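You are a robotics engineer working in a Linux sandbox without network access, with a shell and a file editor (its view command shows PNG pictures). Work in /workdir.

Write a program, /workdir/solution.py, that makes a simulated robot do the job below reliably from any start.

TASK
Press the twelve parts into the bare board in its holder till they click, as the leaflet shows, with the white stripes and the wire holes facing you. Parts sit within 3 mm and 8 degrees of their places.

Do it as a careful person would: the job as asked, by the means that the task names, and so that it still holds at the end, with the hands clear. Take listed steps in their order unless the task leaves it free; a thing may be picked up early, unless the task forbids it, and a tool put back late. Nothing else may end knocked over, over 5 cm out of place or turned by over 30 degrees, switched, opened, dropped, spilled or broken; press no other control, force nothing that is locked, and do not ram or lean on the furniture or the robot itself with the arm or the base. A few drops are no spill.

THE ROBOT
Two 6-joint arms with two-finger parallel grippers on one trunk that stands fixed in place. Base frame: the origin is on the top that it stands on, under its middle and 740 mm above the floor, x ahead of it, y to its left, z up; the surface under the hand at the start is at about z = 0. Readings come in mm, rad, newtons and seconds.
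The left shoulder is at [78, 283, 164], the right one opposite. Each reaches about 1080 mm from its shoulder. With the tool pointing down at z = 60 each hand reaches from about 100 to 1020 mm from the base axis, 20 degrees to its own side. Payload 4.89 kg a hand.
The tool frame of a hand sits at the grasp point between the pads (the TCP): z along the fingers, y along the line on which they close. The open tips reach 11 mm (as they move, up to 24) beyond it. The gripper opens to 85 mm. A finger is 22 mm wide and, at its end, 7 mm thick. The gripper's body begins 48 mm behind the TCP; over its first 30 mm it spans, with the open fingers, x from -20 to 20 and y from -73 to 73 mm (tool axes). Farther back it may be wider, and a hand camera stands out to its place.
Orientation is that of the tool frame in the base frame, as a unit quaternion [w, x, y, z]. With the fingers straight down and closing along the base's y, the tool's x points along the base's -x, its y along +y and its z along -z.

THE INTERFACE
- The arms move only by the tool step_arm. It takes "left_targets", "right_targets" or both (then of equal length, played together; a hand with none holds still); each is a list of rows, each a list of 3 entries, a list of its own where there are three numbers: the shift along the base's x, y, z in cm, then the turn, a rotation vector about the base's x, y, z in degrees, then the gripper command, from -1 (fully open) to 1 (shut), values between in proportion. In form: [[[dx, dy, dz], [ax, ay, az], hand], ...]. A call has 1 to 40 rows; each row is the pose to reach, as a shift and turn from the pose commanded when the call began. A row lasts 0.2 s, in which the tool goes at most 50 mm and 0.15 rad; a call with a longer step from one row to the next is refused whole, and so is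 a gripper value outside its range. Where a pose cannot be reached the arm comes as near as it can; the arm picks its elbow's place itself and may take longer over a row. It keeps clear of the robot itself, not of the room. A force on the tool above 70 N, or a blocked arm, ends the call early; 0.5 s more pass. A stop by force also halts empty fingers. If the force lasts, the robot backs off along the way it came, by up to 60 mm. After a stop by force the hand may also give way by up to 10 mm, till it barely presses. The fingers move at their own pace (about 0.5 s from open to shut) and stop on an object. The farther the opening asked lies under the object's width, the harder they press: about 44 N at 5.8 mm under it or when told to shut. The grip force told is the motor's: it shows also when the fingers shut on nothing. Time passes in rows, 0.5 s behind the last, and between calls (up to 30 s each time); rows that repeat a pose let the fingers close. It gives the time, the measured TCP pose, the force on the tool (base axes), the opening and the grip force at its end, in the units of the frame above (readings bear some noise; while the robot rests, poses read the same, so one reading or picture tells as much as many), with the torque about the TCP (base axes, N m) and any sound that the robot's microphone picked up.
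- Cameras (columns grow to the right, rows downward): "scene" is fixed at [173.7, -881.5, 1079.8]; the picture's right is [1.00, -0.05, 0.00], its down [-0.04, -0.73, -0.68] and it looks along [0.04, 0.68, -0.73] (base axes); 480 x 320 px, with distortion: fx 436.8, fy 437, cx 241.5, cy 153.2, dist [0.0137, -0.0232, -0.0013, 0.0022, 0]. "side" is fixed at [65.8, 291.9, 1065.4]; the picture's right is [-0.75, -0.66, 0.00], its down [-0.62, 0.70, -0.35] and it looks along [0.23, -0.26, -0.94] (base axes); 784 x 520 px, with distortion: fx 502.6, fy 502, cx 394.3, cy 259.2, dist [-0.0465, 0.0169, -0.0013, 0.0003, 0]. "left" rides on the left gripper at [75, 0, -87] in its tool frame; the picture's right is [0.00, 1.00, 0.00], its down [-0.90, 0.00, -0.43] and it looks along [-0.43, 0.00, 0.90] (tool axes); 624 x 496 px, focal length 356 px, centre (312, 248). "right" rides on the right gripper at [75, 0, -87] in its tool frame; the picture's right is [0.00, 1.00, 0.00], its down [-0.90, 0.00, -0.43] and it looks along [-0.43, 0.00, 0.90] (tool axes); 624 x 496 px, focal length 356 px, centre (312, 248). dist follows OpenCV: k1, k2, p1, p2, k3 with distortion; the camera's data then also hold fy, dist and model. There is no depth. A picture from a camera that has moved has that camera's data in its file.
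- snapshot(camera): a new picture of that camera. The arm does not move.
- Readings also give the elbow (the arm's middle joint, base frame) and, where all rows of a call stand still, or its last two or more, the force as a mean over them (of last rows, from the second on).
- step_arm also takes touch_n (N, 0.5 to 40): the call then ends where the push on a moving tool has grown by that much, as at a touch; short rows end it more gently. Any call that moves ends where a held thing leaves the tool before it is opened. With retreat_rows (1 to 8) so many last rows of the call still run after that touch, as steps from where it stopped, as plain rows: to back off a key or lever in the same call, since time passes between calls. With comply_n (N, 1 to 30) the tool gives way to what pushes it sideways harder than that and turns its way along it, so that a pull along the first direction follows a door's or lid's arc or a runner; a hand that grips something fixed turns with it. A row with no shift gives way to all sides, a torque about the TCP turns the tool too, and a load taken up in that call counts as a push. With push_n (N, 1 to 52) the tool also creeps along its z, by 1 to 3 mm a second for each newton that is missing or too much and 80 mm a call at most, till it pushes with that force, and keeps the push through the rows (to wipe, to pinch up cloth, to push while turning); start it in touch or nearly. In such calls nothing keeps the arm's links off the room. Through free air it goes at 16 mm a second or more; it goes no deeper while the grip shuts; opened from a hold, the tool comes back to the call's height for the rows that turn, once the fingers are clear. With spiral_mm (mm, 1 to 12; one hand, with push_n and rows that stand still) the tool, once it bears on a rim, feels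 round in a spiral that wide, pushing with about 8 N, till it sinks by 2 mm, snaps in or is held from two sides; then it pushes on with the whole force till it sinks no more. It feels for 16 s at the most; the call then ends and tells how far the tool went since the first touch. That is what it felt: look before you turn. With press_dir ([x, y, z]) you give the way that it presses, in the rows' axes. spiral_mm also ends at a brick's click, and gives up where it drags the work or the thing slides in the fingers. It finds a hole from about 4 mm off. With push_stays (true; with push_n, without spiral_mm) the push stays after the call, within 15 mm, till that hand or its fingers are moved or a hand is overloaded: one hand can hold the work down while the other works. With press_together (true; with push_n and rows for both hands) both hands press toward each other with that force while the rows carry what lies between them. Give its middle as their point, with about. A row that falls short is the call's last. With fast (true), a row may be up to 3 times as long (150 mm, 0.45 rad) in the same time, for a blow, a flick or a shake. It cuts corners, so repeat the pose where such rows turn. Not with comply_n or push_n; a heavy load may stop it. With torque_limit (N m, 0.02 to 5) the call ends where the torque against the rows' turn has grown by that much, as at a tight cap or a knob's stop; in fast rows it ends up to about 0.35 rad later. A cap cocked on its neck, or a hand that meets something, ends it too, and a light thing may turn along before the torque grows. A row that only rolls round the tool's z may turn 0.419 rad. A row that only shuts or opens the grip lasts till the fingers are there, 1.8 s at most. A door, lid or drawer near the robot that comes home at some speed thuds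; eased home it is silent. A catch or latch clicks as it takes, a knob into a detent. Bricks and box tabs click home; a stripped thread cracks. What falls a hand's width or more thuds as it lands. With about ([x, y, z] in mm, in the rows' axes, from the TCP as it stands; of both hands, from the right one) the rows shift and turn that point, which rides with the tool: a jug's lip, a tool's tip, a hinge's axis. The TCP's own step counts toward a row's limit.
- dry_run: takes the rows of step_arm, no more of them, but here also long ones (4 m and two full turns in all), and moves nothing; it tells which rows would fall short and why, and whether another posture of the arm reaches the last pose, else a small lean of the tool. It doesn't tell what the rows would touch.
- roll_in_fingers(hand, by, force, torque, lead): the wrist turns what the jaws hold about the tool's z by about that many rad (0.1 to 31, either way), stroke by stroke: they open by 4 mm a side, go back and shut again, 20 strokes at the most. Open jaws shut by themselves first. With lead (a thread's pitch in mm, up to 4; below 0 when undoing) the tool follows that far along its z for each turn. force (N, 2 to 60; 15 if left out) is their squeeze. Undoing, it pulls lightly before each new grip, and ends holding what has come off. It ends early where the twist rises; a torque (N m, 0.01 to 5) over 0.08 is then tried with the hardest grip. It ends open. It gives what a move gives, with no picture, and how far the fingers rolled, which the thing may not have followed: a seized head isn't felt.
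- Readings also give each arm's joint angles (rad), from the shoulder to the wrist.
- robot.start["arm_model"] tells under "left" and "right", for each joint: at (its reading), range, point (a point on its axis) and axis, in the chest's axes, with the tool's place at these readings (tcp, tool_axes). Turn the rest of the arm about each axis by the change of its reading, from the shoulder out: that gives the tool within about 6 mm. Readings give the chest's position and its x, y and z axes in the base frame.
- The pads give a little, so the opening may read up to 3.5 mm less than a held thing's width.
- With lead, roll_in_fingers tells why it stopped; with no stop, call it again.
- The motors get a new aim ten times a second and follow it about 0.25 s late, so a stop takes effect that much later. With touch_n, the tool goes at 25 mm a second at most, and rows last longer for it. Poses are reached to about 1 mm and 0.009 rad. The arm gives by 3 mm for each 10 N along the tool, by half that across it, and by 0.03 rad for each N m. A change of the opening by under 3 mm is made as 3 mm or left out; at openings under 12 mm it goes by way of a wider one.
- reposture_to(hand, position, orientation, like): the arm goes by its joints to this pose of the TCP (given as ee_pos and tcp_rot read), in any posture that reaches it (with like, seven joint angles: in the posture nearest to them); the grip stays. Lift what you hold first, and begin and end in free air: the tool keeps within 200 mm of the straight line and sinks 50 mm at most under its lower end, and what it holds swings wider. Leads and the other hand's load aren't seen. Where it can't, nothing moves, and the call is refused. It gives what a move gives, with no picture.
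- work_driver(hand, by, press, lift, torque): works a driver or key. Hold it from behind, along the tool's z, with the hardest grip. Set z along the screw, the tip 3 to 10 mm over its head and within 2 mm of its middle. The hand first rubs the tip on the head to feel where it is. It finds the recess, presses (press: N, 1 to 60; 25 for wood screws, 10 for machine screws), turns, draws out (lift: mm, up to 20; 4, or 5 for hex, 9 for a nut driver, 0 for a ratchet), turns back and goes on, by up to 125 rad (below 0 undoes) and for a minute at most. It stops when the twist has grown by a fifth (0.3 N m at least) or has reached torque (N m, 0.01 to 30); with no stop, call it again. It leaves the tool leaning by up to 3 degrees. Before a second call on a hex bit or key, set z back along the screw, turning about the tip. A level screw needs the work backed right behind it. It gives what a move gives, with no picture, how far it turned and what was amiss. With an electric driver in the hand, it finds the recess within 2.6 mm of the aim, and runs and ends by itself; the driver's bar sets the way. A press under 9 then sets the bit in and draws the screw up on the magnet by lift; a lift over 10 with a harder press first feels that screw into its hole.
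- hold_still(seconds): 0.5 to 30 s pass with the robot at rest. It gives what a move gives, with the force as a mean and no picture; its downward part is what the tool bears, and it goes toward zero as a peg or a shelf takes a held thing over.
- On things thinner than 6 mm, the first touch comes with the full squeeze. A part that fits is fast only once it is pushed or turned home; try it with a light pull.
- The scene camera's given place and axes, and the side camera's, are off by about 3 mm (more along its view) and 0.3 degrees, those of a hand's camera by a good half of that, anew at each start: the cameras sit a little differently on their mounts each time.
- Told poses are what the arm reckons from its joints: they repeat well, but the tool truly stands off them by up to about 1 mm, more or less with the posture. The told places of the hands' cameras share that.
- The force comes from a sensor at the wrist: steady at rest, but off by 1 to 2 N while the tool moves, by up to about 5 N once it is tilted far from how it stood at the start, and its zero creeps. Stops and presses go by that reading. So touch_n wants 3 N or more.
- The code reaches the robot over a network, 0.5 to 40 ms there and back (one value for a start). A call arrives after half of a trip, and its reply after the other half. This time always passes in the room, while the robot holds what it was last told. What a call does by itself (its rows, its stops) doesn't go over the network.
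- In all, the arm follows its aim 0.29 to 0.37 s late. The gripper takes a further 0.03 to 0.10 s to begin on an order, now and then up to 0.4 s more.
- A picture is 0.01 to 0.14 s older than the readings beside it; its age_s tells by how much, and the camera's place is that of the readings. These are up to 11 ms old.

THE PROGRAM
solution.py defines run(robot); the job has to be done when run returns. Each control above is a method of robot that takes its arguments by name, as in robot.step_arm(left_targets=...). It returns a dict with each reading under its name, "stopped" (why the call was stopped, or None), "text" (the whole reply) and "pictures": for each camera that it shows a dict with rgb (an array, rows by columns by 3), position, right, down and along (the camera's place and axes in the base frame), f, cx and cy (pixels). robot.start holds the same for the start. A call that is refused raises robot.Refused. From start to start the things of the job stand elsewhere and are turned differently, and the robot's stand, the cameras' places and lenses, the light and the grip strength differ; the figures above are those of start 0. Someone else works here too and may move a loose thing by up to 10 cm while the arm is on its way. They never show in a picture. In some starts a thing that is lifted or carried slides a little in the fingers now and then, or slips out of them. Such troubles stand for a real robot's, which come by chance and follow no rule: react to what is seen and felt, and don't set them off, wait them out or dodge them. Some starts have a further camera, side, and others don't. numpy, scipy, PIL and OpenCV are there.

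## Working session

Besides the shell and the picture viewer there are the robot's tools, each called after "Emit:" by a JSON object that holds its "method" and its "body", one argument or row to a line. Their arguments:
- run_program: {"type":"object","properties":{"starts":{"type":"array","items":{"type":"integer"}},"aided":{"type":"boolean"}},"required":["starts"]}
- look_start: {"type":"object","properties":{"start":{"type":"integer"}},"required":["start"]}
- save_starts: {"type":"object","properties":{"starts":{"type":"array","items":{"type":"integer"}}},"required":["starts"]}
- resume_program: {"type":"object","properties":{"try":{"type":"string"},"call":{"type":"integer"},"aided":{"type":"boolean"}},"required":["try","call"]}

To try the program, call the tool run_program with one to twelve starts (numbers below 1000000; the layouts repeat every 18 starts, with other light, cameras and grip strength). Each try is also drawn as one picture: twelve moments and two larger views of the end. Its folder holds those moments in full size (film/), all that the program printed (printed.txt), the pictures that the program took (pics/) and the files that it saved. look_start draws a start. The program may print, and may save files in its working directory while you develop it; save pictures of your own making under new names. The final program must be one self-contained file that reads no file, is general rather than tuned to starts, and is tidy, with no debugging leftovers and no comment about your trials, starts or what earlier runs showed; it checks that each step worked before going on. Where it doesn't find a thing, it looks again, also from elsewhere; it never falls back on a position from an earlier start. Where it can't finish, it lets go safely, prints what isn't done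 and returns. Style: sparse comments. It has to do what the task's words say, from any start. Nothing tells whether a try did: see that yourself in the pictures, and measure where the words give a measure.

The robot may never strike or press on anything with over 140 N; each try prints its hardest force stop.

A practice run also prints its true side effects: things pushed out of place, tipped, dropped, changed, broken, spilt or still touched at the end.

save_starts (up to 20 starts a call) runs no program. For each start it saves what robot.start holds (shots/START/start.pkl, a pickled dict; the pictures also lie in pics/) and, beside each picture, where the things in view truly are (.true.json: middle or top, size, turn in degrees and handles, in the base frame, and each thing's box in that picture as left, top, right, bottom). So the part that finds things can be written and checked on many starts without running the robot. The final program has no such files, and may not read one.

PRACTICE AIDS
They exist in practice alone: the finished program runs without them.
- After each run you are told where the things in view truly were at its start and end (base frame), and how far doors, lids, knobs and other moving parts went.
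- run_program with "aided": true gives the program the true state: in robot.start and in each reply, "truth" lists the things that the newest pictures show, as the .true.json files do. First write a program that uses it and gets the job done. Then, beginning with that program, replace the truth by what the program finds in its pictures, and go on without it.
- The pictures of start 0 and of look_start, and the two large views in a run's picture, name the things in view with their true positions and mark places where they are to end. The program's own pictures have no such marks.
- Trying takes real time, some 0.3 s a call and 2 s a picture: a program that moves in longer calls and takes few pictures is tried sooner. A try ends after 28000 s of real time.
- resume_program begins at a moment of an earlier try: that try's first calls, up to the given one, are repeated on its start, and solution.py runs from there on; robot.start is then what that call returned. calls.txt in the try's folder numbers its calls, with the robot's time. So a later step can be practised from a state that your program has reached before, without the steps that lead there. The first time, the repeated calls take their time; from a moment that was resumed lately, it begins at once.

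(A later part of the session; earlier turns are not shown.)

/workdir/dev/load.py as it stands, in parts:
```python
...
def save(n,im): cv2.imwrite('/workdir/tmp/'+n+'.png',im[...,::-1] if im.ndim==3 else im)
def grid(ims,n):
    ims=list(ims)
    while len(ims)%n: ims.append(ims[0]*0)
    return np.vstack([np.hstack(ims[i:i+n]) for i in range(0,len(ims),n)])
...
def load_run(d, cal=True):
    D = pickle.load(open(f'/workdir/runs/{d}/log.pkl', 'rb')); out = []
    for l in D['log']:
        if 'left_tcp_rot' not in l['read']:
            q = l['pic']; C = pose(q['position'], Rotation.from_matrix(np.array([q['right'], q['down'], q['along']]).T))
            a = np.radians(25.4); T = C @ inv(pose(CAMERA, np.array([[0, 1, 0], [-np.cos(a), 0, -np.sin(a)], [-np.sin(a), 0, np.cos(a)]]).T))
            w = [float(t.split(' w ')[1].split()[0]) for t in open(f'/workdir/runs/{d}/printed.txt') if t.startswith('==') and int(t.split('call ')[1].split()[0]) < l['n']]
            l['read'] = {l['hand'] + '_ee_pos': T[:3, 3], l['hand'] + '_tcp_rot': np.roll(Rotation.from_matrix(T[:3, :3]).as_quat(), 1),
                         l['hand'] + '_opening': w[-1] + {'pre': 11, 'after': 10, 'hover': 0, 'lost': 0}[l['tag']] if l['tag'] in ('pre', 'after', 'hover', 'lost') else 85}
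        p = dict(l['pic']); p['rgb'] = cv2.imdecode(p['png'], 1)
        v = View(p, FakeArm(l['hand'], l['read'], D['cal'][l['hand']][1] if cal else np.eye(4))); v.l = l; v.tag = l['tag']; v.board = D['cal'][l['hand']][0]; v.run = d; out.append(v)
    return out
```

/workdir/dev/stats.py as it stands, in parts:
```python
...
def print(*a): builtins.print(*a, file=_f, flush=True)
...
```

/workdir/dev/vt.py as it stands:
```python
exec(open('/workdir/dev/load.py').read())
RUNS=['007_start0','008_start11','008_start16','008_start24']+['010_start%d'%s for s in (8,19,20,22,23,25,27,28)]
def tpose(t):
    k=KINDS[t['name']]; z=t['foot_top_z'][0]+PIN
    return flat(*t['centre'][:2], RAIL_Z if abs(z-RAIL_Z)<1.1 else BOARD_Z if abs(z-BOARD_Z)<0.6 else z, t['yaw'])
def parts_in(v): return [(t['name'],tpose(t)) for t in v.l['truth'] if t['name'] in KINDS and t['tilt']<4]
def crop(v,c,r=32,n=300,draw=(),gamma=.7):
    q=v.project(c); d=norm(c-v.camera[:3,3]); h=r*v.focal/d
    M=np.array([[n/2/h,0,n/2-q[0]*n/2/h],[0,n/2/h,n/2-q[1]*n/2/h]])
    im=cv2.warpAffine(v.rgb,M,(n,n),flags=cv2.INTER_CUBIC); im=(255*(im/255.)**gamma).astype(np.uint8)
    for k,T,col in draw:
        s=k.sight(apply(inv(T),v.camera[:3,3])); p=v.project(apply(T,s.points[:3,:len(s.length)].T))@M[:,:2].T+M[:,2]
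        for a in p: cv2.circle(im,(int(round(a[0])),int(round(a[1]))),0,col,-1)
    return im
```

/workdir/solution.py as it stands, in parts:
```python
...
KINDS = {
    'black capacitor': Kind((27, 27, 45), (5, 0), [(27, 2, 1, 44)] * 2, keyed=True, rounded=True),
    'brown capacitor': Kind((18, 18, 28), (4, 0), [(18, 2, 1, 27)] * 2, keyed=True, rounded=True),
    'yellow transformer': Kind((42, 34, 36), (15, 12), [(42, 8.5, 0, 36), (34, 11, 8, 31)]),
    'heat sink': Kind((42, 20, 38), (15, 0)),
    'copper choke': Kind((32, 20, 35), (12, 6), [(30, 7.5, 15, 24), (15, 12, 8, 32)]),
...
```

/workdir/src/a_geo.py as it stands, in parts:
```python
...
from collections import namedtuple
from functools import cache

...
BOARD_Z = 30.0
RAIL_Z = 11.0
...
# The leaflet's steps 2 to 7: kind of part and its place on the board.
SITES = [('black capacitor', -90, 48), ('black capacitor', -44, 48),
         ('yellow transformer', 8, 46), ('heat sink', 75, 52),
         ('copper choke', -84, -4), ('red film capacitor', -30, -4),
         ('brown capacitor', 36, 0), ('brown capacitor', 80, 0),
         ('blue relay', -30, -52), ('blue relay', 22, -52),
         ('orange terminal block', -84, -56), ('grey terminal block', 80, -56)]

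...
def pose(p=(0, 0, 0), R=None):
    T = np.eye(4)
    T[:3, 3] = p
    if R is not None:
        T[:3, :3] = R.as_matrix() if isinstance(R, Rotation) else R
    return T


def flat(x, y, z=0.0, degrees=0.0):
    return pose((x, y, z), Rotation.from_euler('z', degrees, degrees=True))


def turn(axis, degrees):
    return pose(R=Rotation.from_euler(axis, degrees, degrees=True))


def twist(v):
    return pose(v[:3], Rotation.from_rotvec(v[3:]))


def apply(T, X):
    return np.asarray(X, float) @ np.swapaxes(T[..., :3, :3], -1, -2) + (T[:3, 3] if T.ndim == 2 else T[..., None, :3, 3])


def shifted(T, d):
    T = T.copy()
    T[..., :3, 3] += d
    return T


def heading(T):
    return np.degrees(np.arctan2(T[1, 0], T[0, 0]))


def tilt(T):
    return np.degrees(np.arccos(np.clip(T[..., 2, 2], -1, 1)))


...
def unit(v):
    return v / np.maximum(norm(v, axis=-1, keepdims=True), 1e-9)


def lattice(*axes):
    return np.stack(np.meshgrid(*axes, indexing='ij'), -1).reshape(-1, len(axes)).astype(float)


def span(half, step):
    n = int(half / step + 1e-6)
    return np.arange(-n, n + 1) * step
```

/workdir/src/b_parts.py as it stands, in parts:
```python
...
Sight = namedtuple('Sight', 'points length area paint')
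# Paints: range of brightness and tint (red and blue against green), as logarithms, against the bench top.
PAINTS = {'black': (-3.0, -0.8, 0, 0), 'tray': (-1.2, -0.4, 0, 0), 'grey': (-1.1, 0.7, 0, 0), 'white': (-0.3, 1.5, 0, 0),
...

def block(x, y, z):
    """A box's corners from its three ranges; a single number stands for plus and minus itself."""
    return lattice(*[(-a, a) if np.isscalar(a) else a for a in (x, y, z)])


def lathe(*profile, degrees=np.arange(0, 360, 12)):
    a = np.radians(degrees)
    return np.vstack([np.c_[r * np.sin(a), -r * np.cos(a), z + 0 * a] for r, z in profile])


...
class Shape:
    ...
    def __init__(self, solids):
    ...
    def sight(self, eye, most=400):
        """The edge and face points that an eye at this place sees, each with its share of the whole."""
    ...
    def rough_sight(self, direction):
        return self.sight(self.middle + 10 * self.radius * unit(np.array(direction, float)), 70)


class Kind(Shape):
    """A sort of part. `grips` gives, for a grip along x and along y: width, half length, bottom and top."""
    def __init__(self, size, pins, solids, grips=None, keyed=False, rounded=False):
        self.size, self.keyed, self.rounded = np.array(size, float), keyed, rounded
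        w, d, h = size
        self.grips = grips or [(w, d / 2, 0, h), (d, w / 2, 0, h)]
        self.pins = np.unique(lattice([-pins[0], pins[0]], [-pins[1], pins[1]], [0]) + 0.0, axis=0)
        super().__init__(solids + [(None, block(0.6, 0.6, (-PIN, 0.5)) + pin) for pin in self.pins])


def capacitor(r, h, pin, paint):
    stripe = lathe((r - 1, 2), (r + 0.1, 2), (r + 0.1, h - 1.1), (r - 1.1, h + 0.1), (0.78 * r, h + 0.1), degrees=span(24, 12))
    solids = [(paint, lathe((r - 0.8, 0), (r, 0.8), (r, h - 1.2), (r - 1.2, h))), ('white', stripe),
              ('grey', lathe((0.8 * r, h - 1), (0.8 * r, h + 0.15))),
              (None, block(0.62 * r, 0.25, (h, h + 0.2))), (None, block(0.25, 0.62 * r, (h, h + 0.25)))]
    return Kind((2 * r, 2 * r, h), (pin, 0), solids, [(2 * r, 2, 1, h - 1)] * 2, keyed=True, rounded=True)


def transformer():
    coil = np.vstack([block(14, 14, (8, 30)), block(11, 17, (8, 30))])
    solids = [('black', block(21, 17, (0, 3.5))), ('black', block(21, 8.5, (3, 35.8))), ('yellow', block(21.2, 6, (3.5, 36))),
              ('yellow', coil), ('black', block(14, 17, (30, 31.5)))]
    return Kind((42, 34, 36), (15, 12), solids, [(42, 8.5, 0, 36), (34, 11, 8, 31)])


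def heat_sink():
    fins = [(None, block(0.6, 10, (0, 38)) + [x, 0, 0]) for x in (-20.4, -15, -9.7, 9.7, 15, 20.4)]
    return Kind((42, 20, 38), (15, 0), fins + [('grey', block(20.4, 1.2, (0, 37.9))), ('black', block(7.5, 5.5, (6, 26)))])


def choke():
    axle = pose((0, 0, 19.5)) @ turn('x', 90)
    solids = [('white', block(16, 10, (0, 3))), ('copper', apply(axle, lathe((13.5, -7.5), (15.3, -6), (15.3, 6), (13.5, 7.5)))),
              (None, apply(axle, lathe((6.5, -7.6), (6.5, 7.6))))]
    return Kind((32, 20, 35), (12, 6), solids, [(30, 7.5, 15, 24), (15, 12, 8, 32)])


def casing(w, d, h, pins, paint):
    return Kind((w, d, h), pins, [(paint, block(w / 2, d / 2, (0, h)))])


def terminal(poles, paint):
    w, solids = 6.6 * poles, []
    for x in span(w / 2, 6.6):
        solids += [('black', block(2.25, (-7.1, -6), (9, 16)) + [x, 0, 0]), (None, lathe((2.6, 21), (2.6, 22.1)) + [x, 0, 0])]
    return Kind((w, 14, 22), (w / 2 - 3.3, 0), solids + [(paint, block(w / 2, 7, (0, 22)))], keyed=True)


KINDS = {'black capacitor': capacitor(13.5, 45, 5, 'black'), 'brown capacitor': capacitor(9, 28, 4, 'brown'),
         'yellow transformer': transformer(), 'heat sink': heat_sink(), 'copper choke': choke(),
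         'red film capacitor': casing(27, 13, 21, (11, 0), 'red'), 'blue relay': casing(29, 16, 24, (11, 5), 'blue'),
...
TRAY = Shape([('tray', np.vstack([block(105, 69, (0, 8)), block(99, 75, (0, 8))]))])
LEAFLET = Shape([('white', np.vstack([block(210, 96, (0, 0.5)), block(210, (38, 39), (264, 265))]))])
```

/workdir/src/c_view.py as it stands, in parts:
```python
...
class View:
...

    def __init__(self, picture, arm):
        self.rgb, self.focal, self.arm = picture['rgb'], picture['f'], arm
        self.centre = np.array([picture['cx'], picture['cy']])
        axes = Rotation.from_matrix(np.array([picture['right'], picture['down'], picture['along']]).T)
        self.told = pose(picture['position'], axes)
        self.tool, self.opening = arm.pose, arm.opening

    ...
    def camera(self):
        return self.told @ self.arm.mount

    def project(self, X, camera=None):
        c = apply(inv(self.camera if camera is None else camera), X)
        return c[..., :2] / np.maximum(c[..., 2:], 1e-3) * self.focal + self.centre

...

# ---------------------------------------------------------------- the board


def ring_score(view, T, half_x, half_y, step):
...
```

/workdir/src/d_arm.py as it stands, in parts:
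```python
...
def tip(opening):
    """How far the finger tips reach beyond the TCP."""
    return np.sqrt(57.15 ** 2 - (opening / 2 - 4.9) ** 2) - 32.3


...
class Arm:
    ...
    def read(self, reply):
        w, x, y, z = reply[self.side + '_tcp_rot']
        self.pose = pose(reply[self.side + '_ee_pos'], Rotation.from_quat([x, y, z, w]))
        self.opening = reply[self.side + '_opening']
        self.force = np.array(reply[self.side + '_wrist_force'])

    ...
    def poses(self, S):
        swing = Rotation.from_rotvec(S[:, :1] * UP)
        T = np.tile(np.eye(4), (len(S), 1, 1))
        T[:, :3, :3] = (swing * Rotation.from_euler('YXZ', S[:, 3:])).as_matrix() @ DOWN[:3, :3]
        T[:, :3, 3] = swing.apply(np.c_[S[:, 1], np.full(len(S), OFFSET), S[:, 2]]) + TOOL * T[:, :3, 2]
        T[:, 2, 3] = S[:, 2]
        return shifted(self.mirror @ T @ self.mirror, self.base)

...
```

```bash
cd /workdir; python3 - <<'E'
s=open('src/b_parts.py').read()
a=s.index('# Paints:'); b=s.index('def block')
s=s[:a]+'''# Ranges of brightness, saturation (both logarithmic, against the bench top) and hue.
PAINTS = {'black': (-3, -1.25, 0, 0.5, -180, 180), 'tray': (-1.5, -0.7, 0, 0.1, -180, 180),
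          'grey': (-0.8, 2, 0, 0.12, -180, 180), 'white': (-0.3, 2, 0, 0.2, -180, 180),
          'brown': (-1.8, -0.5, 0.22, 0.65, -30, 10), 'red': (-1.6, 0.3, 0.5, 2, -20, 10),
          'orange': (-1.3, 0.2, 0.6, 1.3, -58, -35), 'yellow': (-1.3, 0.5, 0.55, 2, -90, -72),
          'copper': (-1.4, 0.3, 0.3, 0.85, -95, -35), 'blue': (-1.6, 0.5, 0.25, 1.5, 110, 160)}


'''+s[b:]
open('src/b_parts.py','w').write(s)
s=open('src/c_view.py').read()
a=s.index('\n\n# ---------------------------------------------------------------- the board')
s=s[:a]+'''
    @cached_property
    def clear(self):
        """Where the picture shows something other than the gripper."""
        clear = np.zeros(self.rgb.shape[:2], np.float32)
        clear[2:-2, 2:-2] = 1
        y, z = self.opening / 2, tip(self.opening)
        pad = block(11.5, (y, y + 8), (z - 38, z + 0.5))
        link = np.vstack([block(13, (y + 2, y + 22), (z - 46, z - 36)), block(19, (y / 2 + 12, y / 4 + 62), (-76, -68))])
        for solid in (pad, link, pad * [1, -1, 1], link * [1, -1, 1], block(28, 45, (-75, -62))):
            cv2.fillConvexPoly(clear, cv2.convexHull(np.int32(self.project(apply(self.tool, solid), self.told))), 0)
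        return np.maximum(clear, cv2.erode(clear * 0 + self.holding, None, borderValue=0))

    @cached_property
    def levels(self):
        return np.log(cv2.GaussianBlur(self.rgb / self.arm.white + 0.1, (0, 0), 0.8) / 1.1)

    @cached_property
    def paints(self):
        """How well each pixel matches each paint; the maps lie one below the other."""
        r, g, b = self.levels.transpose(2, 0, 1)
        marks = (r + g + b) / 3, np.hypot(r - g, b - g), np.degrees(np.arctan2(b - g, r - g))
        maps = []
        for limits in PAINTS.values():
            off = [np.maximum(low - mark, mark - high) / margin
                   for mark, low, high, margin in zip(marks, limits[::2], limits[1::2], (0.4, 0.18, 15))]
            maps.append(np.uint8(255 * np.clip(1 - np.max(off, 0), 0, 1) * self.clear))
        return np.vstack(maps)

    def edges(self, blur):
        """The direction of the edges as a doubled angle, spread over `blur` pixels."""
        if blur not in self.spread:
            if blur:
                field = cv2.GaussianBlur(self.edges(0)[..., :2], (0, 0), blur) * np.float32(np.hypot(1, blur / 1.1))
                field /= np.maximum(np.hypot(field[..., :1], field[..., 1:]), 1)
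            else:
                dx, dy = (cv2.Scharr(self.levels, -1, k, 1 - k, scale=1 / 32) for k in (1, 0))
                xx, yy, xy = (dx * dx).mean(2), (dy * dy).mean(2), (dx * dy).mean(2)
                field = np.dstack([yy - xx, -2 * xy]) / (cv2.dilate(xx + yy, np.ones((5, 5))) + 0.03 ** 2)[..., None]
            self.spread[blur] = np.dstack([field * self.clear[..., None], self.clear])
        return self.spread[blur]

    def rate(self, sight, poses, tolerance):
        """For each pose of a shape: agreement of edges and of paint, and how much of each is in view."""
        lens = np.c_[np.eye(3, 2) * self.focal, np.r_[self.centre, 1], np.zeros(3)] @ inv(self.camera)
        u, v, depth = (np.float32(lens @ poses).reshape(-1, 4) @ sight.points).reshape(len(poses), 3, -1).transpose(1, 0, 2)
        depth = np.maximum(depth, 20)
        u, v, n, height = u / depth, v / depth, len(sight.length), len(self.rgb)
        du, dv = u[:, n:2 * n] - u[:, :n], v[:, n:2 * n] - v[:, :n]
        blur = tolerance * self.focal / np.median(depth[:, 0])
        field = cv2.remap(self.edges(0 if blur < 1 else 2 ** round(np.log2(min(blur, 8)))), u[:, :n], v[:, :n], cv2.INTER_LINEAR)
        edge = (field[..., 0] * (du * du - dv * dv) + field[..., 1] * 2 * du * dv) / (du * du + dv * dv + 1e-6)
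        u, v = u[:, 2 * n:], np.clip(v[:, 2 * n:], 0, height - 1)
        paint = cv2.remap(self.paints, u, v + sight.paint * height, cv2.INTER_LINEAR)
        return np.array([edge @ sight.length, paint @ sight.area / 255, field[..., 2] @ sight.length,
                         cv2.remap(self.clear, u, v, cv2.INTER_LINEAR) @ sight.area])


# ---------------------------------------------------------------- finding things


def likeness(sums):
    return np.array([0.7, 0.3]) @ (sums[:2] / (0.85 * sums[2:] + 0.15 * np.maximum(sums[2:], 1.0) + 0.15 * (1 - np.minimum(sums[2:], 1))))


def scan(shape, views, poses, tolerance):
    """How well the views agree with each of many poses."""
    sums = np.zeros((4, len(poses)))
    middles = apply(poses, shape.middle[None])[:, 0]
    for view in views:
        near = np.flatnonzero((abs(view.project(middles) / view.centre - 1) < 1.1 + shape.radius / 200).all(1))
        eye = np.einsum('pij,pi->pj', poses[near, :3, :3], view.camera[:3, 3] - middles[near])
        cells = np.round(unit(eye) * 4).astype(int)
        code = cells @ [1, 10, 100]
        for first in np.unique(code, return_index=True)[1]:
            same = near[code == code[first]]
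            for i in np.array_split(same, len(same) // 2000 + 1):
                sums[:, i] += view.rate(shape.rough_sight(tuple(cells[first])), poses[i], tolerance)
    return likeness(sums)


def judge(shape, views, poses, tolerance=0.0):
    """Like scan, but exact, for poses near the first."""
    return likeness(sum(view.rate(shape.sight(apply(inv(poses[0]), view.camera[:3, 3])), poses, tolerance) for view in views))


def refine(shape, views, start, doubt, rounds=10):
    """The best pose near `start` and its score. The rows of `doubt` are likely errors, as twists of the shape."""
    random = np.random.default_rng(0)
    mean, spread = np.zeros(len(doubt)), np.eye(len(doubt))
    reach = doubt * np.repeat([1, 0.6 * shape.radius], 3)

    def moved(steps):
        return start @ pose(shape.middle) @ twist(steps @ doubt) @ pose(-shape.middle)

    for _ in range(rounds):
        steps = mean + np.vstack([0 * mean, random.normal(size=(50 * len(mean), len(mean))) @ spread])
        score = judge(shape, views, moved(steps), 0.6 * norm(spread @ reach) / np.sqrt(len(mean))) - 0.003 * (steps ** 2).sum(1)
        best = steps[np.argsort(-score)[:6 * len(mean)]]
        spread = np.linalg.cholesky(0.75 * np.cov(best.T) + 0.2 * spread.T @ spread).T
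        mean = best.mean(0)
    return judge(shape, views, moved(mean[None]))[0], moved(mean)


def level(shift, degrees):
    """The doubt about a thing that stands upright."""
    return np.diag([shift, shift, 0, 0, 0, np.radians(degrees)])[[0, 1, 5]]


def search(shape, views, poses, doubt, tries=4):
    """The best matches round the given poses, as (score, pose), best first."""
    score, found = scan(shape, views, poses, 0.8 * doubt[0, 0]), []
    for _ in range(tries):
        T = poses[score.argmax()]
        found.append(refine(shape, views, T, doubt))
        score[(norm(poses[:, :3, 3] - T[:3, 3], axis=1) < 4 * doubt[0, 0]) & ((poses[:, :3, :3] * T[:3, :3]).sum((1, 2)) > 2.5)] = -1
    return sorted(found, key=lambda match: -match[0])


def spread_over(places, turns):
    """Each of the poses `turns`, shifted to each of the places."""
    return shifted(np.repeat([turns], len(places), 0), places[:, None]).reshape(-1, 4, 4)
'''+s[a:]
s=s.replace("def __init__(self, picture, arm):","def __init__(self, picture, arm, holding=False):").replace("self.tool, self.opening = arm.pose, arm.opening","self.tool, self.opening, self.holding, self.spread = arm.pose, arm.opening, holding, {}")
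open('src/c_view.py','w').write(s)
s=open('src/a_geo.py').read()
s=s.replace("from functools import cache","from functools import cache, cached_property")
s=s.replace('''    T = np.eye(4)
    T[:3, 3] = p
    if R is not None:
        T[:3, :3] = R.as_matrix() if isinstance(R, Rotation) else R
    return T''','''    T = np.tile(np.eye(4), np.shape(p)[:-1] + (1, 1))
    T[..., :3, 3] = p
    if R is not None:
        T[..., :3, :3] = R.as_matrix() if isinstance(R, Rotation) else R
    return T''').replace("return pose(v[:3], Rotation.from_rotvec(v[3:]))","return pose(v[..., :3], Rotation.from_rotvec(v[..., 3:]))")
open('src/a_geo.py','w').write(s)
s=open('dev/load.py').read()
s=s.replace("    return out\n","""    for h in ('left', 'right'):
        P = np.vstack([v.rgb[:300:4, ::4].reshape(-1, 3) for v in out if v.arm.side == h][:3]).astype(np.float32)
        L = P.sum(1); lo, hi = np.percentile(L, [45, 75]); w = np.median(P[(L >= lo) & (L <= hi)], 0)
        for v in out:
            if v.arm.side == h: v.arm.white = w; v.holding = v.tag == 'hover'
    return out
""")
open('dev/load.py','w').write(s)
E
cat > tmp/t.py <<'E'
exec(open('/workdir/dev/vt.py').read())
V=load_run('010_start23')
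ims=[]
for v in [[v for v in V if v.tag=='tray'][0],[v for v in V if v.tag=='pre'][2],[v for v in V if v.tag=='pre'][5]]:
    im=v.rgb.copy(); e=cv2.Canny(np.uint8(v.clear*255),50,100)>0; im[e]=(255,0,0); ims.append(im)
for v in [[v for v in V if v.tag=='tray'][0],[v for v in V if v.tag=='pre'][2],[v for v in V if v.tag=='hover'][3]]:
    f=v.edges(0); hsv=np.uint8(np.dstack([(np.degrees(np.arctan2(f[...,1],f[...,0]))%360)/2,f[...,0]*0+200,255*np.hypot(f[...,0],f[...,1])])); ims.append(cv2.cvtColor(hsv,cv2.COLOR_HSV2RGB))
save('a',grid(ims,3))
E
python3 tmp/t.py
```

```text
(no output)
```

View /workdir/tmp/a.png

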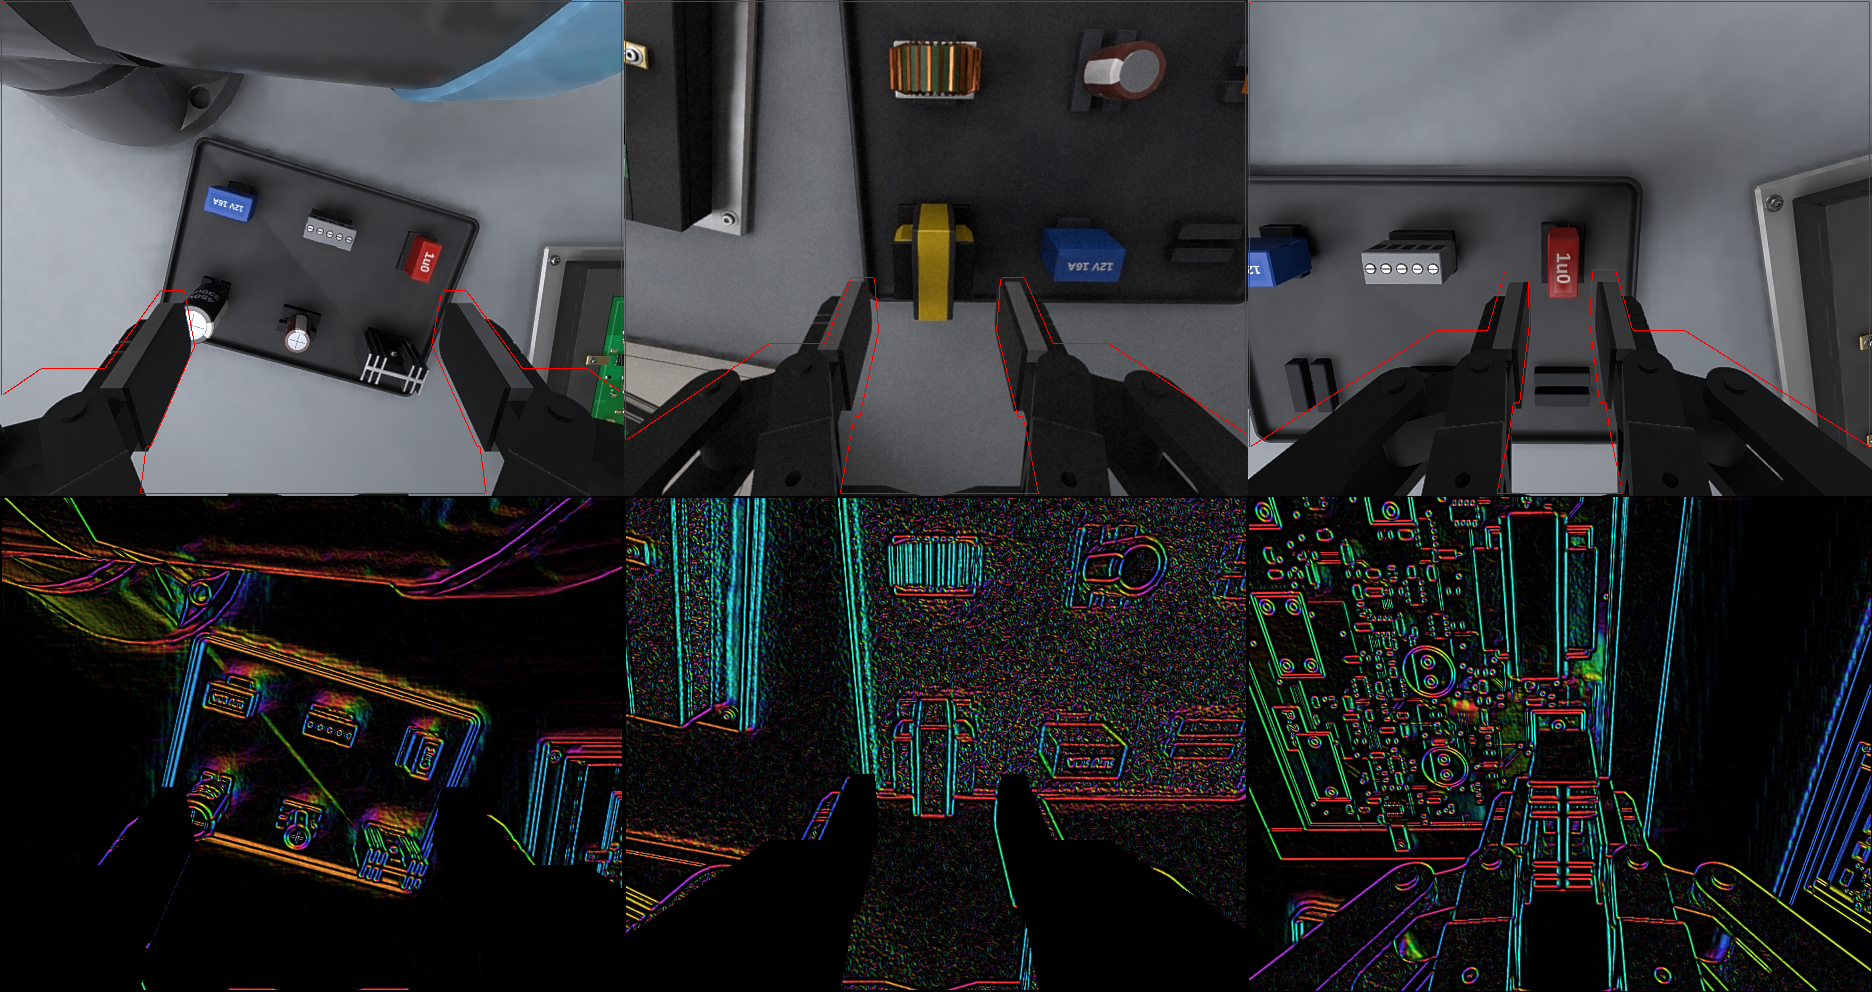

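```bash
cd /workdir; sed -i 's/apply(self.tool, solid), self.told)/apply(self.tool, solid))/' src/c_view.py
cat > tmp/t.py <<'E'
exec(open('/workdir/dev/vt.py').read())
VV=[load_run(r) for r in ('007_start0','010_start8')]
ims=[]
for name,k in KINDS.items():
    L=[[v for v in V if v.tag==tag and v.l['name']==name][:1] for V in VV for tag in ('hover','pre')]
    for v in sum(L,[])[:4:3]:
        t0=time.time(); G=v.l['guess']; s,T=refine(k,[v],G,np.diag([1.5,1.5,1.0,.02,.02,.1]))
        print(name[:8],v.tag,'%.2f'%s,T[:3,3]-G[:3,3],'%.1f %.1f'%(heading(inv(G)@T),tilt(T)),'%.2fs'%(time.time()-t0))
        ims.append(crop(v,apply(T,k.middle),k.radius*1.02,310,[(k,T,(255,0,255))]))
save('a',grid(ims,6))
E
python3 tmp/t.py
```

```text
black ca hover 0.51 [ 1.52 -0.12 -1.46] -1.3 1.4 0.14s
black ca pre 0.52 [ 1.57 -0.18 -0.91] 0.1 1.3 0.10s
brown ca hover 0.43 [ 2.66 -0.56 -1.89] -1.4 0.5 0.11s
brown ca pre 0.54 [ 1.15 -0.32  0.33] -1.5 0.4 0.12s
yellow t hover 0.52 [-0.74 -1.48 -0.82] -0.0 0.2 0.10s
yellow t pre 0.62 [ 1.32 -0.2  -0.53] 0.0 0.3 0.09s
heat sin hover 0.61 [-0.43 -0.64 -0.01] -0.0 0.7 0.08s
heat sin pre 0.58 [ 1.73  0.19 -0.15] 0.2 0.5 0.08s
copper c hover 0.53 [-0.25 -0.68  0.53] -1.8 1.4 0.09s
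copper c pre 0.54 [ 0.15 -0.33  0.35] -1.4 1.2 0.08s
red film hover 0.60 [-1.39 -1.14 -2.56] 1.7 0.8 0.09s
red film pre 0.75 [ 1.23  0.11 -0.2 ] -0.0 0.7 0.08s
blue rel hover 0.68 [ 0.53 -0.05 -1.93] -0.7 0.5 0.08s
blue rel pre 0.67 [ 0.53 -1.12 -0.98] -1.0 1.0 0.07s
orange t pre 0.71 [-1.33 -0.78 -0.27] 0.1 1.0 0.09s
grey ter hover 0.53 [-0.44  0.05  0.05] -0.6 0.3 0.09s
grey ter pre 0.59 [ 0.42 -0.86  0.02] 0.4 0.2 0.10s
```

View /workdir/tmp/a.png

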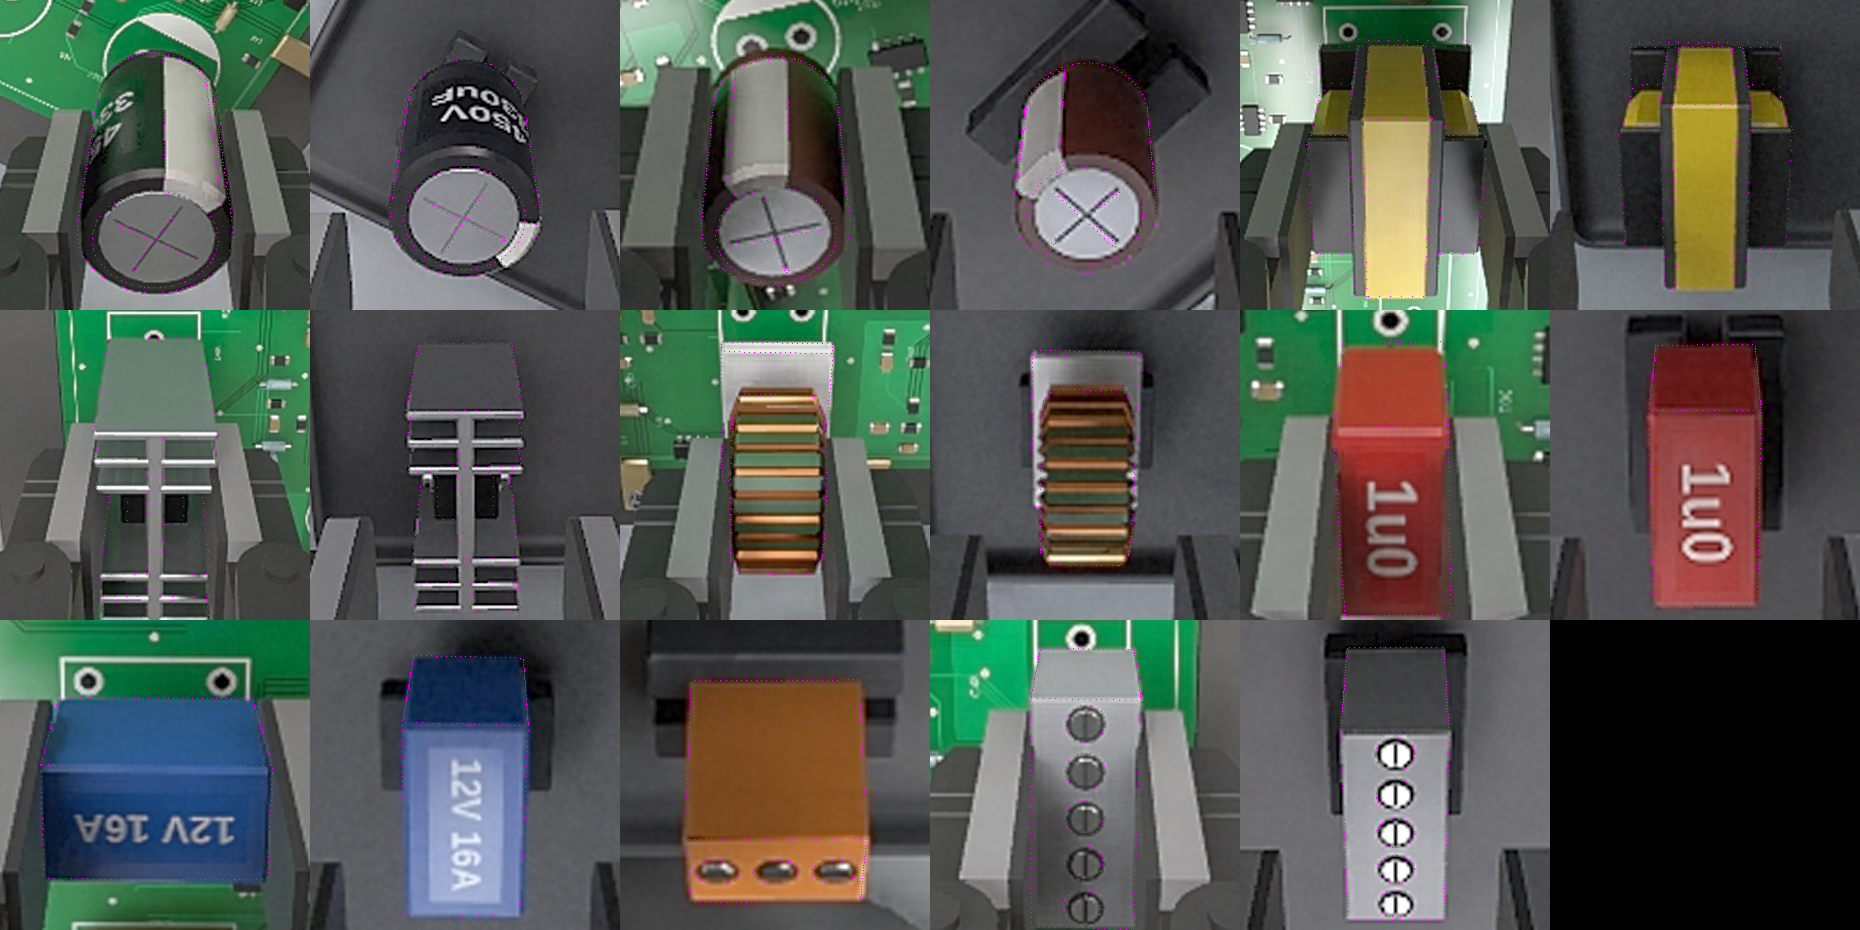

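```bash
cd /workdir; cat > tmp/fit.py <<'E'
exec(open('/workdir/dev/vt.py').read())
import sys
cv2.setNumThreads(1)
def cap(paint,pin):
    def f(r,h,cr,ch,rd,sa,s0,cl,b):
        stripe = lathe((r - 1, s0), (r + 0.1, s0), (r + 0.1, h - ch+.1), (r - cr+.1, h + 0.1), (rd-.2, h + 0.1), degrees=np.linspace(-sa,sa,5))
        return Kind((2*r,2*r,h),(pin,0),[(paint, lathe((r - b, 0), (r, b), (r, h - ch), (r - cr, h))), ('white', stripe),('grey', lathe((rd, h - 1), (rd, h + 0.15))),(None, block(cl, 0.25, (h, h + 0.2))), (None, block(0.25, cl, (h, h + 0.25)))])
    return f
def box(paint,pins):
    return lambda w,d,h,z: Kind((w,d,h),pins,[(paint,block(w/2,d/2,(z,h)))])
def term(n,paint):
    def f(w,d,h,p,hw,z0,z1,r):
        S=[]
        for x in span(w/2,p): S+=[('black', block(hw, (-d/2-.1, -6), (z0, z1)) + [x, 0, 0]), (None, lathe((r, h-1), (r, h+.1)) + [x, 0, 0])]
        return Kind((w,d,h),(w/2-3.3,0),S+[(paint,block(w/2,d/2,(0,h)))])
    return f
def tr(bw,bd,bh,cw,cd,h,t,kw,kd,k0,k1,pw,pd,p1):
    coil = np.vstack([block(kw, kd-3, (k0, k1)), block(kw-3, kd, (k0, k1))])
    return Kind((42,34,36),(15,12),[('black', block(bw, bd, (0, bh))), ('black', block(cw, cd, (3, h-.2))), ('yellow', block(cw+.2, t, (bh, h))),('yellow', coil), ('black', block(pw, pd, (k1, p1)))])
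def hs(a,b,c,t,d,h,wb,tw,td,t1):
    return Kind((42,20,38),(15,0),[(None, block(t, d, (0, h)) + [x, 0, 0]) for x in (-a,-b,-c,a,b,c)]+[('grey', block(a, wb, (0, h-.1))), ('black', block(tw, td, (6, t1)))])
def ck(w,d,h,z,r,t,r2,t2,rh):
    axle = pose((0, 0, z)) @ turn('x', 90)
    return Kind((32,20,35),(12,6),[('white', block(w, d, (0, h))), ('copper', apply(axle, lathe((r2, -t), (r, -t2), (r, t2), (r2, t)))),(None, apply(axle, lathe((rh, -t-.1), (rh, t+.1))))])
M={'black capacitor':(cap('black',5),[13.5,45,1.2,1.2,10.8,24,2,8.4,.8]),'brown capacitor':(cap('brown',4),[9,28,1.2,1.2,7.2,24,2,5.6,.8]),
'yellow transformer':(tr,[21,17,3.5,21,8.5,36,6,14,17,8,30,14,17,31.5]),'heat sink':(hs,[20.4,15,9.7,.6,10,38,1.2,7.5,5.5,26]),'copper choke':(ck,[16,10,3,19.5,15.3,7.5,13.5,6,6.5]),
'red film capacitor':(box('red',(11,0)),[27,13,21,0]),'blue relay':(box('blue',(11,5)),[29,16,24,0]),'orange terminal block':(term(3,'orange'),[20,14,22,6.6,2.25,9,16,2.6]),'grey terminal block':(term(5,'grey'),[33,14,22,6.6,2.25,9,16,2.6])}
for name in list(M)[int(sys.argv[1])::2]:
    f,p=M[name]; p=np.array(p,float); obs=[]
    for r in RUNS[3:]:
        V=load_run(r); L=[]
        for v in V:
            if v.tag in('pre','after'):
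                for n,T in parts_in(v):
                    q=v.project(apply(T,KINDS[n].middle))
                    if n==name and (80<q[0]<540 and 50<q[1]<240 or (v.l['name']==n and abs(q[0]-312)<20 and q[1]<400)) and T[2,3] in (RAIL_Z,BOARD_Z) and v.opening>0: L.append([v,T,norm(T[:3,3]-v.camera[:3,3])])
        obs+=sorted(L,key=lambda l:l[2])[:2]+[l for l in L if l[1][2,3]==RAIL_Z and l[0].l['name']!=name][:1]
        del V
    def ev(p,rf=False):
        k=f(*p); S=0
        for o in obs:
            if rf: s,o[1]=refine(k,[o[0]],o[1],level(1,2),8)
            else: s=judge(k,[o[0]],o[1]@pose(lattice([0,-.25,.25],[0,-.25,.25],[0]))).max()
            S+=s
        return S/len(obs)
    s0=ev(p,True)
    for it in range(3):
        for i in range(len(p)):
            st=1 if p[i]==24 and i==5 else .25 if it else .4
            c=np.array([-2,-1,0,1,2])*st; y=[]
            for d in c:
                q=p.copy(); q[i]+=d
                try: y.append(ev(q))
                except Exception: y.append(0)
            y=np.array(y); w=np.exp((y-y.max())/.0015); p[i]+=(w@c)/w.sum()
        s=ev(p,True)
    print(name,len(obs),'%.3f -> %.3f'%(s0,s),f.__code__.co_varnames[:len(p)],p,flush=True)
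E
(OMP_NUM_THREADS=1 OPENBLAS_NUM_THREADS=1 python3 tmp/fit.py 0 & OMP_NUM_THREADS=1 OPENBLAS_NUM_THREADS=1 python3 tmp/fit.py 1; wait) 2>&1 | tail -20
```

```text
black capacitor 18 0.464 -> 0.568 ('r', 'h', 'cr', 'ch', 'rd', 'sa', 's0', 'cl', 'b') [13.5  45.22  1.09  1.75 10.   26.06  1.45  7.29  0.7 ]
brown capacitor 27 0.481 -> 0.570 ('r', 'h', 'cr', 'ch', 'rd', 'sa', 's0', 'cl', 'b') [ 9.23 27.56  0.81  0.8   6.58 25.72  1.35  4.2   0.43]
yellow transformer 17 0.587 -> 0.644 ('bw', 'bd', 'bh', 'cw', 'cd', 'h', 't', 'kw', 'kd', 'k0', 'k1', 'pw', 'pd', 'p1') [20.18 17.16  3.87 21.01  8.5  36.31  6.26 13.03 17.04  8.7  30.34 13.9  17.   30.56]
heat sink 18 0.506 -> 0.602 ('a', 'b', 'c', 't', 'd', 'h', 'wb', 'tw', 'td', 't1') [20.4  15.07  9.72  1.    9.99 37.68  1.6   6.99  5.56 25.6 ]
red film capacitor 18 0.622 -> 0.641 ('w', 'd', 'h', 'z') [27.06 13.38 20.63 -0.01]
copper choke 27 0.489 -> 0.556 ('w', 'd', 'h', 'z', 'r', 't', 'r2', 't2', 'rh') [15.71 10.4   2.18 18.97 15.63  7.5  13.65  5.89  6.32]
blue relay 27 0.740 -> 0.759 ('w', 'd', 'h', 'z') [29.03 16.21 24.05  0.47]
orange terminal block 26 0.695 -> 0.734 ('w', 'd', 'h', 'p', 'hw', 'z0', 'z1', 'r') [20.2  14.31 21.66  6.62  1.87  9.51 15.77  2.29]
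grey terminal block 24 0.640 -> 0.661 ('w', 'd', 'h', 'p', 'hw', 'z0', 'z1', 'r') [33.4  14.13 21.77  6.83  2.09  9.32 16.25  1.92]
```

```bash
cd /workdir; python3 - <<'E'
s=open('src/b_parts.py').read()
a=s.index('def capacitor'); b=s.index('HOLES =')
s=s[:a]+'''def capacitor(r, h, pin, paint):
    shoulder = (r, h - 0.11 * r), (0.915 * r, h)
    stripe = lathe((r - 1, 1.4), (r + 0.1, 1.4), *np.add(shoulder, 0.1), (0.72 * r, h + 0.1), degrees=span(26, 13))
    solids = [(paint, lathe((r - 0.6, 0), (r, 0.6), *shoulder)), ('white', stripe),
              ('grey', lathe((0.735 * r, h - 1), (0.735 * r, h + 0.15))),
              (None, block(r / 2, 0.25, (h, h + 0.2))), (None, block(0.25, r / 2, (h, h + 0.25)))]
    return Kind((2 * r, 2 * r, h), (pin, 0), solids, [(2 * r, 2, 1, h - 1)] * 2, keyed=True, rounded=True)


def transformer():
    coil = np.vstack([block(13, 14, (8.7, 30.3)), block(10, 17, (8.7, 30.3))])
    solids = [('black', block(20.2, 17, (0, 3.8))), ('black', block(21, 8.5, (3, 36))), ('yellow', coil),
              ('yellow', block(21.2, 6.25, (3.8, 36.2))), ('black', block(14, 17.1, (30, 30.7)))]
    return Kind((42, 34, 36), (15, 12), solids, [(42, 8.5, 0, 36), (34, 11, 8, 31)])


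def heat_sink():
    fins = [(None, block(0.9, 10, (0, 37.8)) + [x, 0, 0]) for x in (-20.4, -15, -9.7, 9.7, 15, 20.4)]
    return Kind((42, 20, 38), (15, 0), fins + [('grey', block(20.4, 1.5, (0, 37.7))), ('black', block(7, 5.5, (6, 25.6)))])


def choke():
    axle = pose((0, 0, 19)) @ turn('x', 90)
    ring = lathe((13.6, -7.5), (15.6, -5.9), (15.6, 5.9), (13.6, 7.5))
    solids = [('white', block(15.8, 10.3, (0, 2.3))), ('copper', apply(axle, ring)), (None, apply(axle, lathe((6.3, -7.6), (6.3, 7.6))))]
    return Kind((32, 20, 35), (12, 6), solids, [(31, 7.5, 15, 24), (15, 12, 8, 32)])


def casing(w, d, h, pins, paint):
    return Kind((w, d, h), pins, [(paint, block(w / 2, d / 2, (0, h)))])


def terminal(poles, paint):
    w, solids = 6.7 * poles, []
    for x in span(w / 2, 6.7):
        solids += [('black', block(2, (-7.2, -6), (9.4, 16)) + [x, 0, 0]), (None, lathe((2.2, 21), (2.2, 21.9)) + [x, 0, 0])]
    return Kind((w, 14, 22), (3.3 * (poles - 1), 0), solids + [(paint, block(w / 2, 7.1, (0, 21.8)))], keyed=True)


KINDS = {'black capacitor': capacitor(13.5, 45, 5, 'black'), 'brown capacitor': capacitor(9.1, 27.7, 4, 'brown'),
         'yellow transformer': transformer(), 'heat sink': heat_sink(), 'copper choke': choke(),
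         'red film capacitor': casing(27, 13.2, 20.8, (11, 0), 'red'), 'blue relay': casing(29, 16.1, 24, (11, 5), 'blue'),
         'orange terminal block': terminal(3, 'orange'), 'grey terminal block': terminal(5, 'grey')}
'''+s[b:]
open('src/b_parts.py','w').write(s)
E
cat > tmp/t.py <<'E'
exec(open('/workdir/dev/vt.py').read())
ims=[]
for r in RUNS:
    V=load_run(r); O=[v for v in V if v.tag=='over'][:5]; t0=time.time()
    th={t['name']:t for v in V[:20] for t in v.l['truth']}
    P=spread_over(lattice(np.arange(60,480,9),np.arange(-680,681,9),[0]),[turn('z',a) for a in range(0,180,6)])
    F=search(TRAY,O,P,level(7,3),6); out=''
    for s,T in F:
        d=min((norm(T[:2,3]-t['centre'][:2]),(heading(T)-t['yaw']+90)%180-90) for n,t in th.items() if 'tray' in n)
        out+=' %.2f(%.0f,%.0f)'%(s,*d)
    t1=time.time()
    P=spread_over(lattice(np.arange(400,720,9),np.arange(-400,401,9),[0]),[turn('z',a) for a in range(-130,-49,4)])
    G=search(LEAFLET,O,P,level(8,2),3); t=th['leaflet']
    print(r[4:],out,'%.1fs'%(t1-t0),'|',*['%.2f(%.0f,%.0f,%.0f)'%(s,*(T[:2,3]-t['centre'][:2]),heading(T)-t['yaw']) for s,T in G],'%.1fs'%(time.time()-t1),flush=True)
    if r in RUNS[:2]:
        for v in O[1:4]:
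            im=v.rgb.copy()
            for k,T in [(TRAY,F[0][1]),(TRAY,F[1][1]),(LEAFLET,flat(*t['centre'][:2],0,t['yaw']))]:
                s=k.sight(apply(inv(T),v.camera[:3,3]))
                for a in v.project(apply(T,s.points[:3,:len(s.length)].T)): cv2.circle(im,tuple(np.int32(np.clip(a.round(),-99,999)).tolist()),1,(255,0,255),-1)
            ims.append(im)
save('a',grid(ims,3))
E
python3 tmp/t.py
```

```text
start0  0.73(2,-0) 0.68(1,-1) 0.59(17,-0) 0.48(58,-0) 0.47(53,-0) 0.30(255,83) 2.8s | 0.52(-0,-0,-1) 0.47(-78,-367,-1) 0.45(-87,-423,-0) 1.2s
start11  0.69(1,0) 0.69(1,0) 0.65(2,0) 0.45(52,0) 0.42(49,-90) 0.42(43,-90) 2.3s | 0.55(0,-1,0) 0.43(-10,-128,1) 0.42(-79,-19,5) 1.1s
start16  0.70(2,-0) 0.70(2,-0) 0.68(1,-0) 0.57(5,-0) 0.42(41,90) 0.38(61,-0) 2.4s | 0.59(1,2,0) 0.39(-91,4,6) 0.35(57,-9,-3) 1.2s
start24  0.71(1,0) 0.71(1,0) 0.61(1,-0) 0.46(41,90) 0.45(42,90) 0.45(42,90) 2.8s | 0.62(0,0,0) 0.47(2,158,1) 0.44(-40,1,1) 1.2s
start8  0.62(2,-0) 0.62(2,-0) 0.62(2,-0) 0.59(2,0) 0.39(52,-0) 0.31(314,-17) 2.8s | 0.55(5,3,1) 0.45(-66,4,1) 0.39(2,37,-1) 1.3s
start19  0.68(3,-1) 0.68(3,-1) 0.66(2,-0) 0.57(6,-0) 0.55(7,-0) 0.42(46,-1) 2.6s | 0.56(1,0,0) 0.45(14,-102,0) 0.43(-7,65,0) 1.1s
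start20  0.66(0,-0) 0.66(0,-0) 0.65(1,-0) 0.65(1,-0) 0.47(19,0) 0.41(51,-0) 2.5s | 0.52(1,0,-0) 0.45(-4,-53,-1) 0.41(-50,290,-20) 1.0s
start22  0.70(3,0) 0.65(7,-0) 0.63(2,0) 0.61(2,-0) 0.56(5,-0) 0.36(43,-90) 2.7s | 0.51(1,0,-0) 0.47(-86,-419,29) 0.46(-69,307,-7) 1.1s
start23  0.69(1,-0) 0.69(1,-0) 0.65(3,-0) 0.65(3,-0) 0.43(41,90) 0.40(61,-0) 2.6s | 0.53(1,2,-1) 0.44(-88,1,-1) 0.43(2,-53,-0) 1.0s
start25  0.68(1,0) 0.68(1,0) 0.68(1,0) 0.67(2,-0) 0.44(29,-1) 0.41(42,-90) 2.2s | 0.62(2,0,0) 0.48(7,60,0) 0.44(-45,3,5) 0.9s
start27  0.67(2,0) 0.67(2,0) 0.62(1,-0) 0.44(58,-0) 0.42(52,0) 0.39(40,-90) 2.3s | 0.56(1,-1,-0) 0.44(6,59,-0) 0.41(-48,6,4) 1.2s
start28  0.70(2,1) 0.63(7,1) 0.63(0,0) 0.53(6,0) 0.48(18,0) 0.42(41,-89) 2.7s | 0.60(2,-0,0) 0.49(6,59,0) 0.47(9,106,0) 1.2s
```

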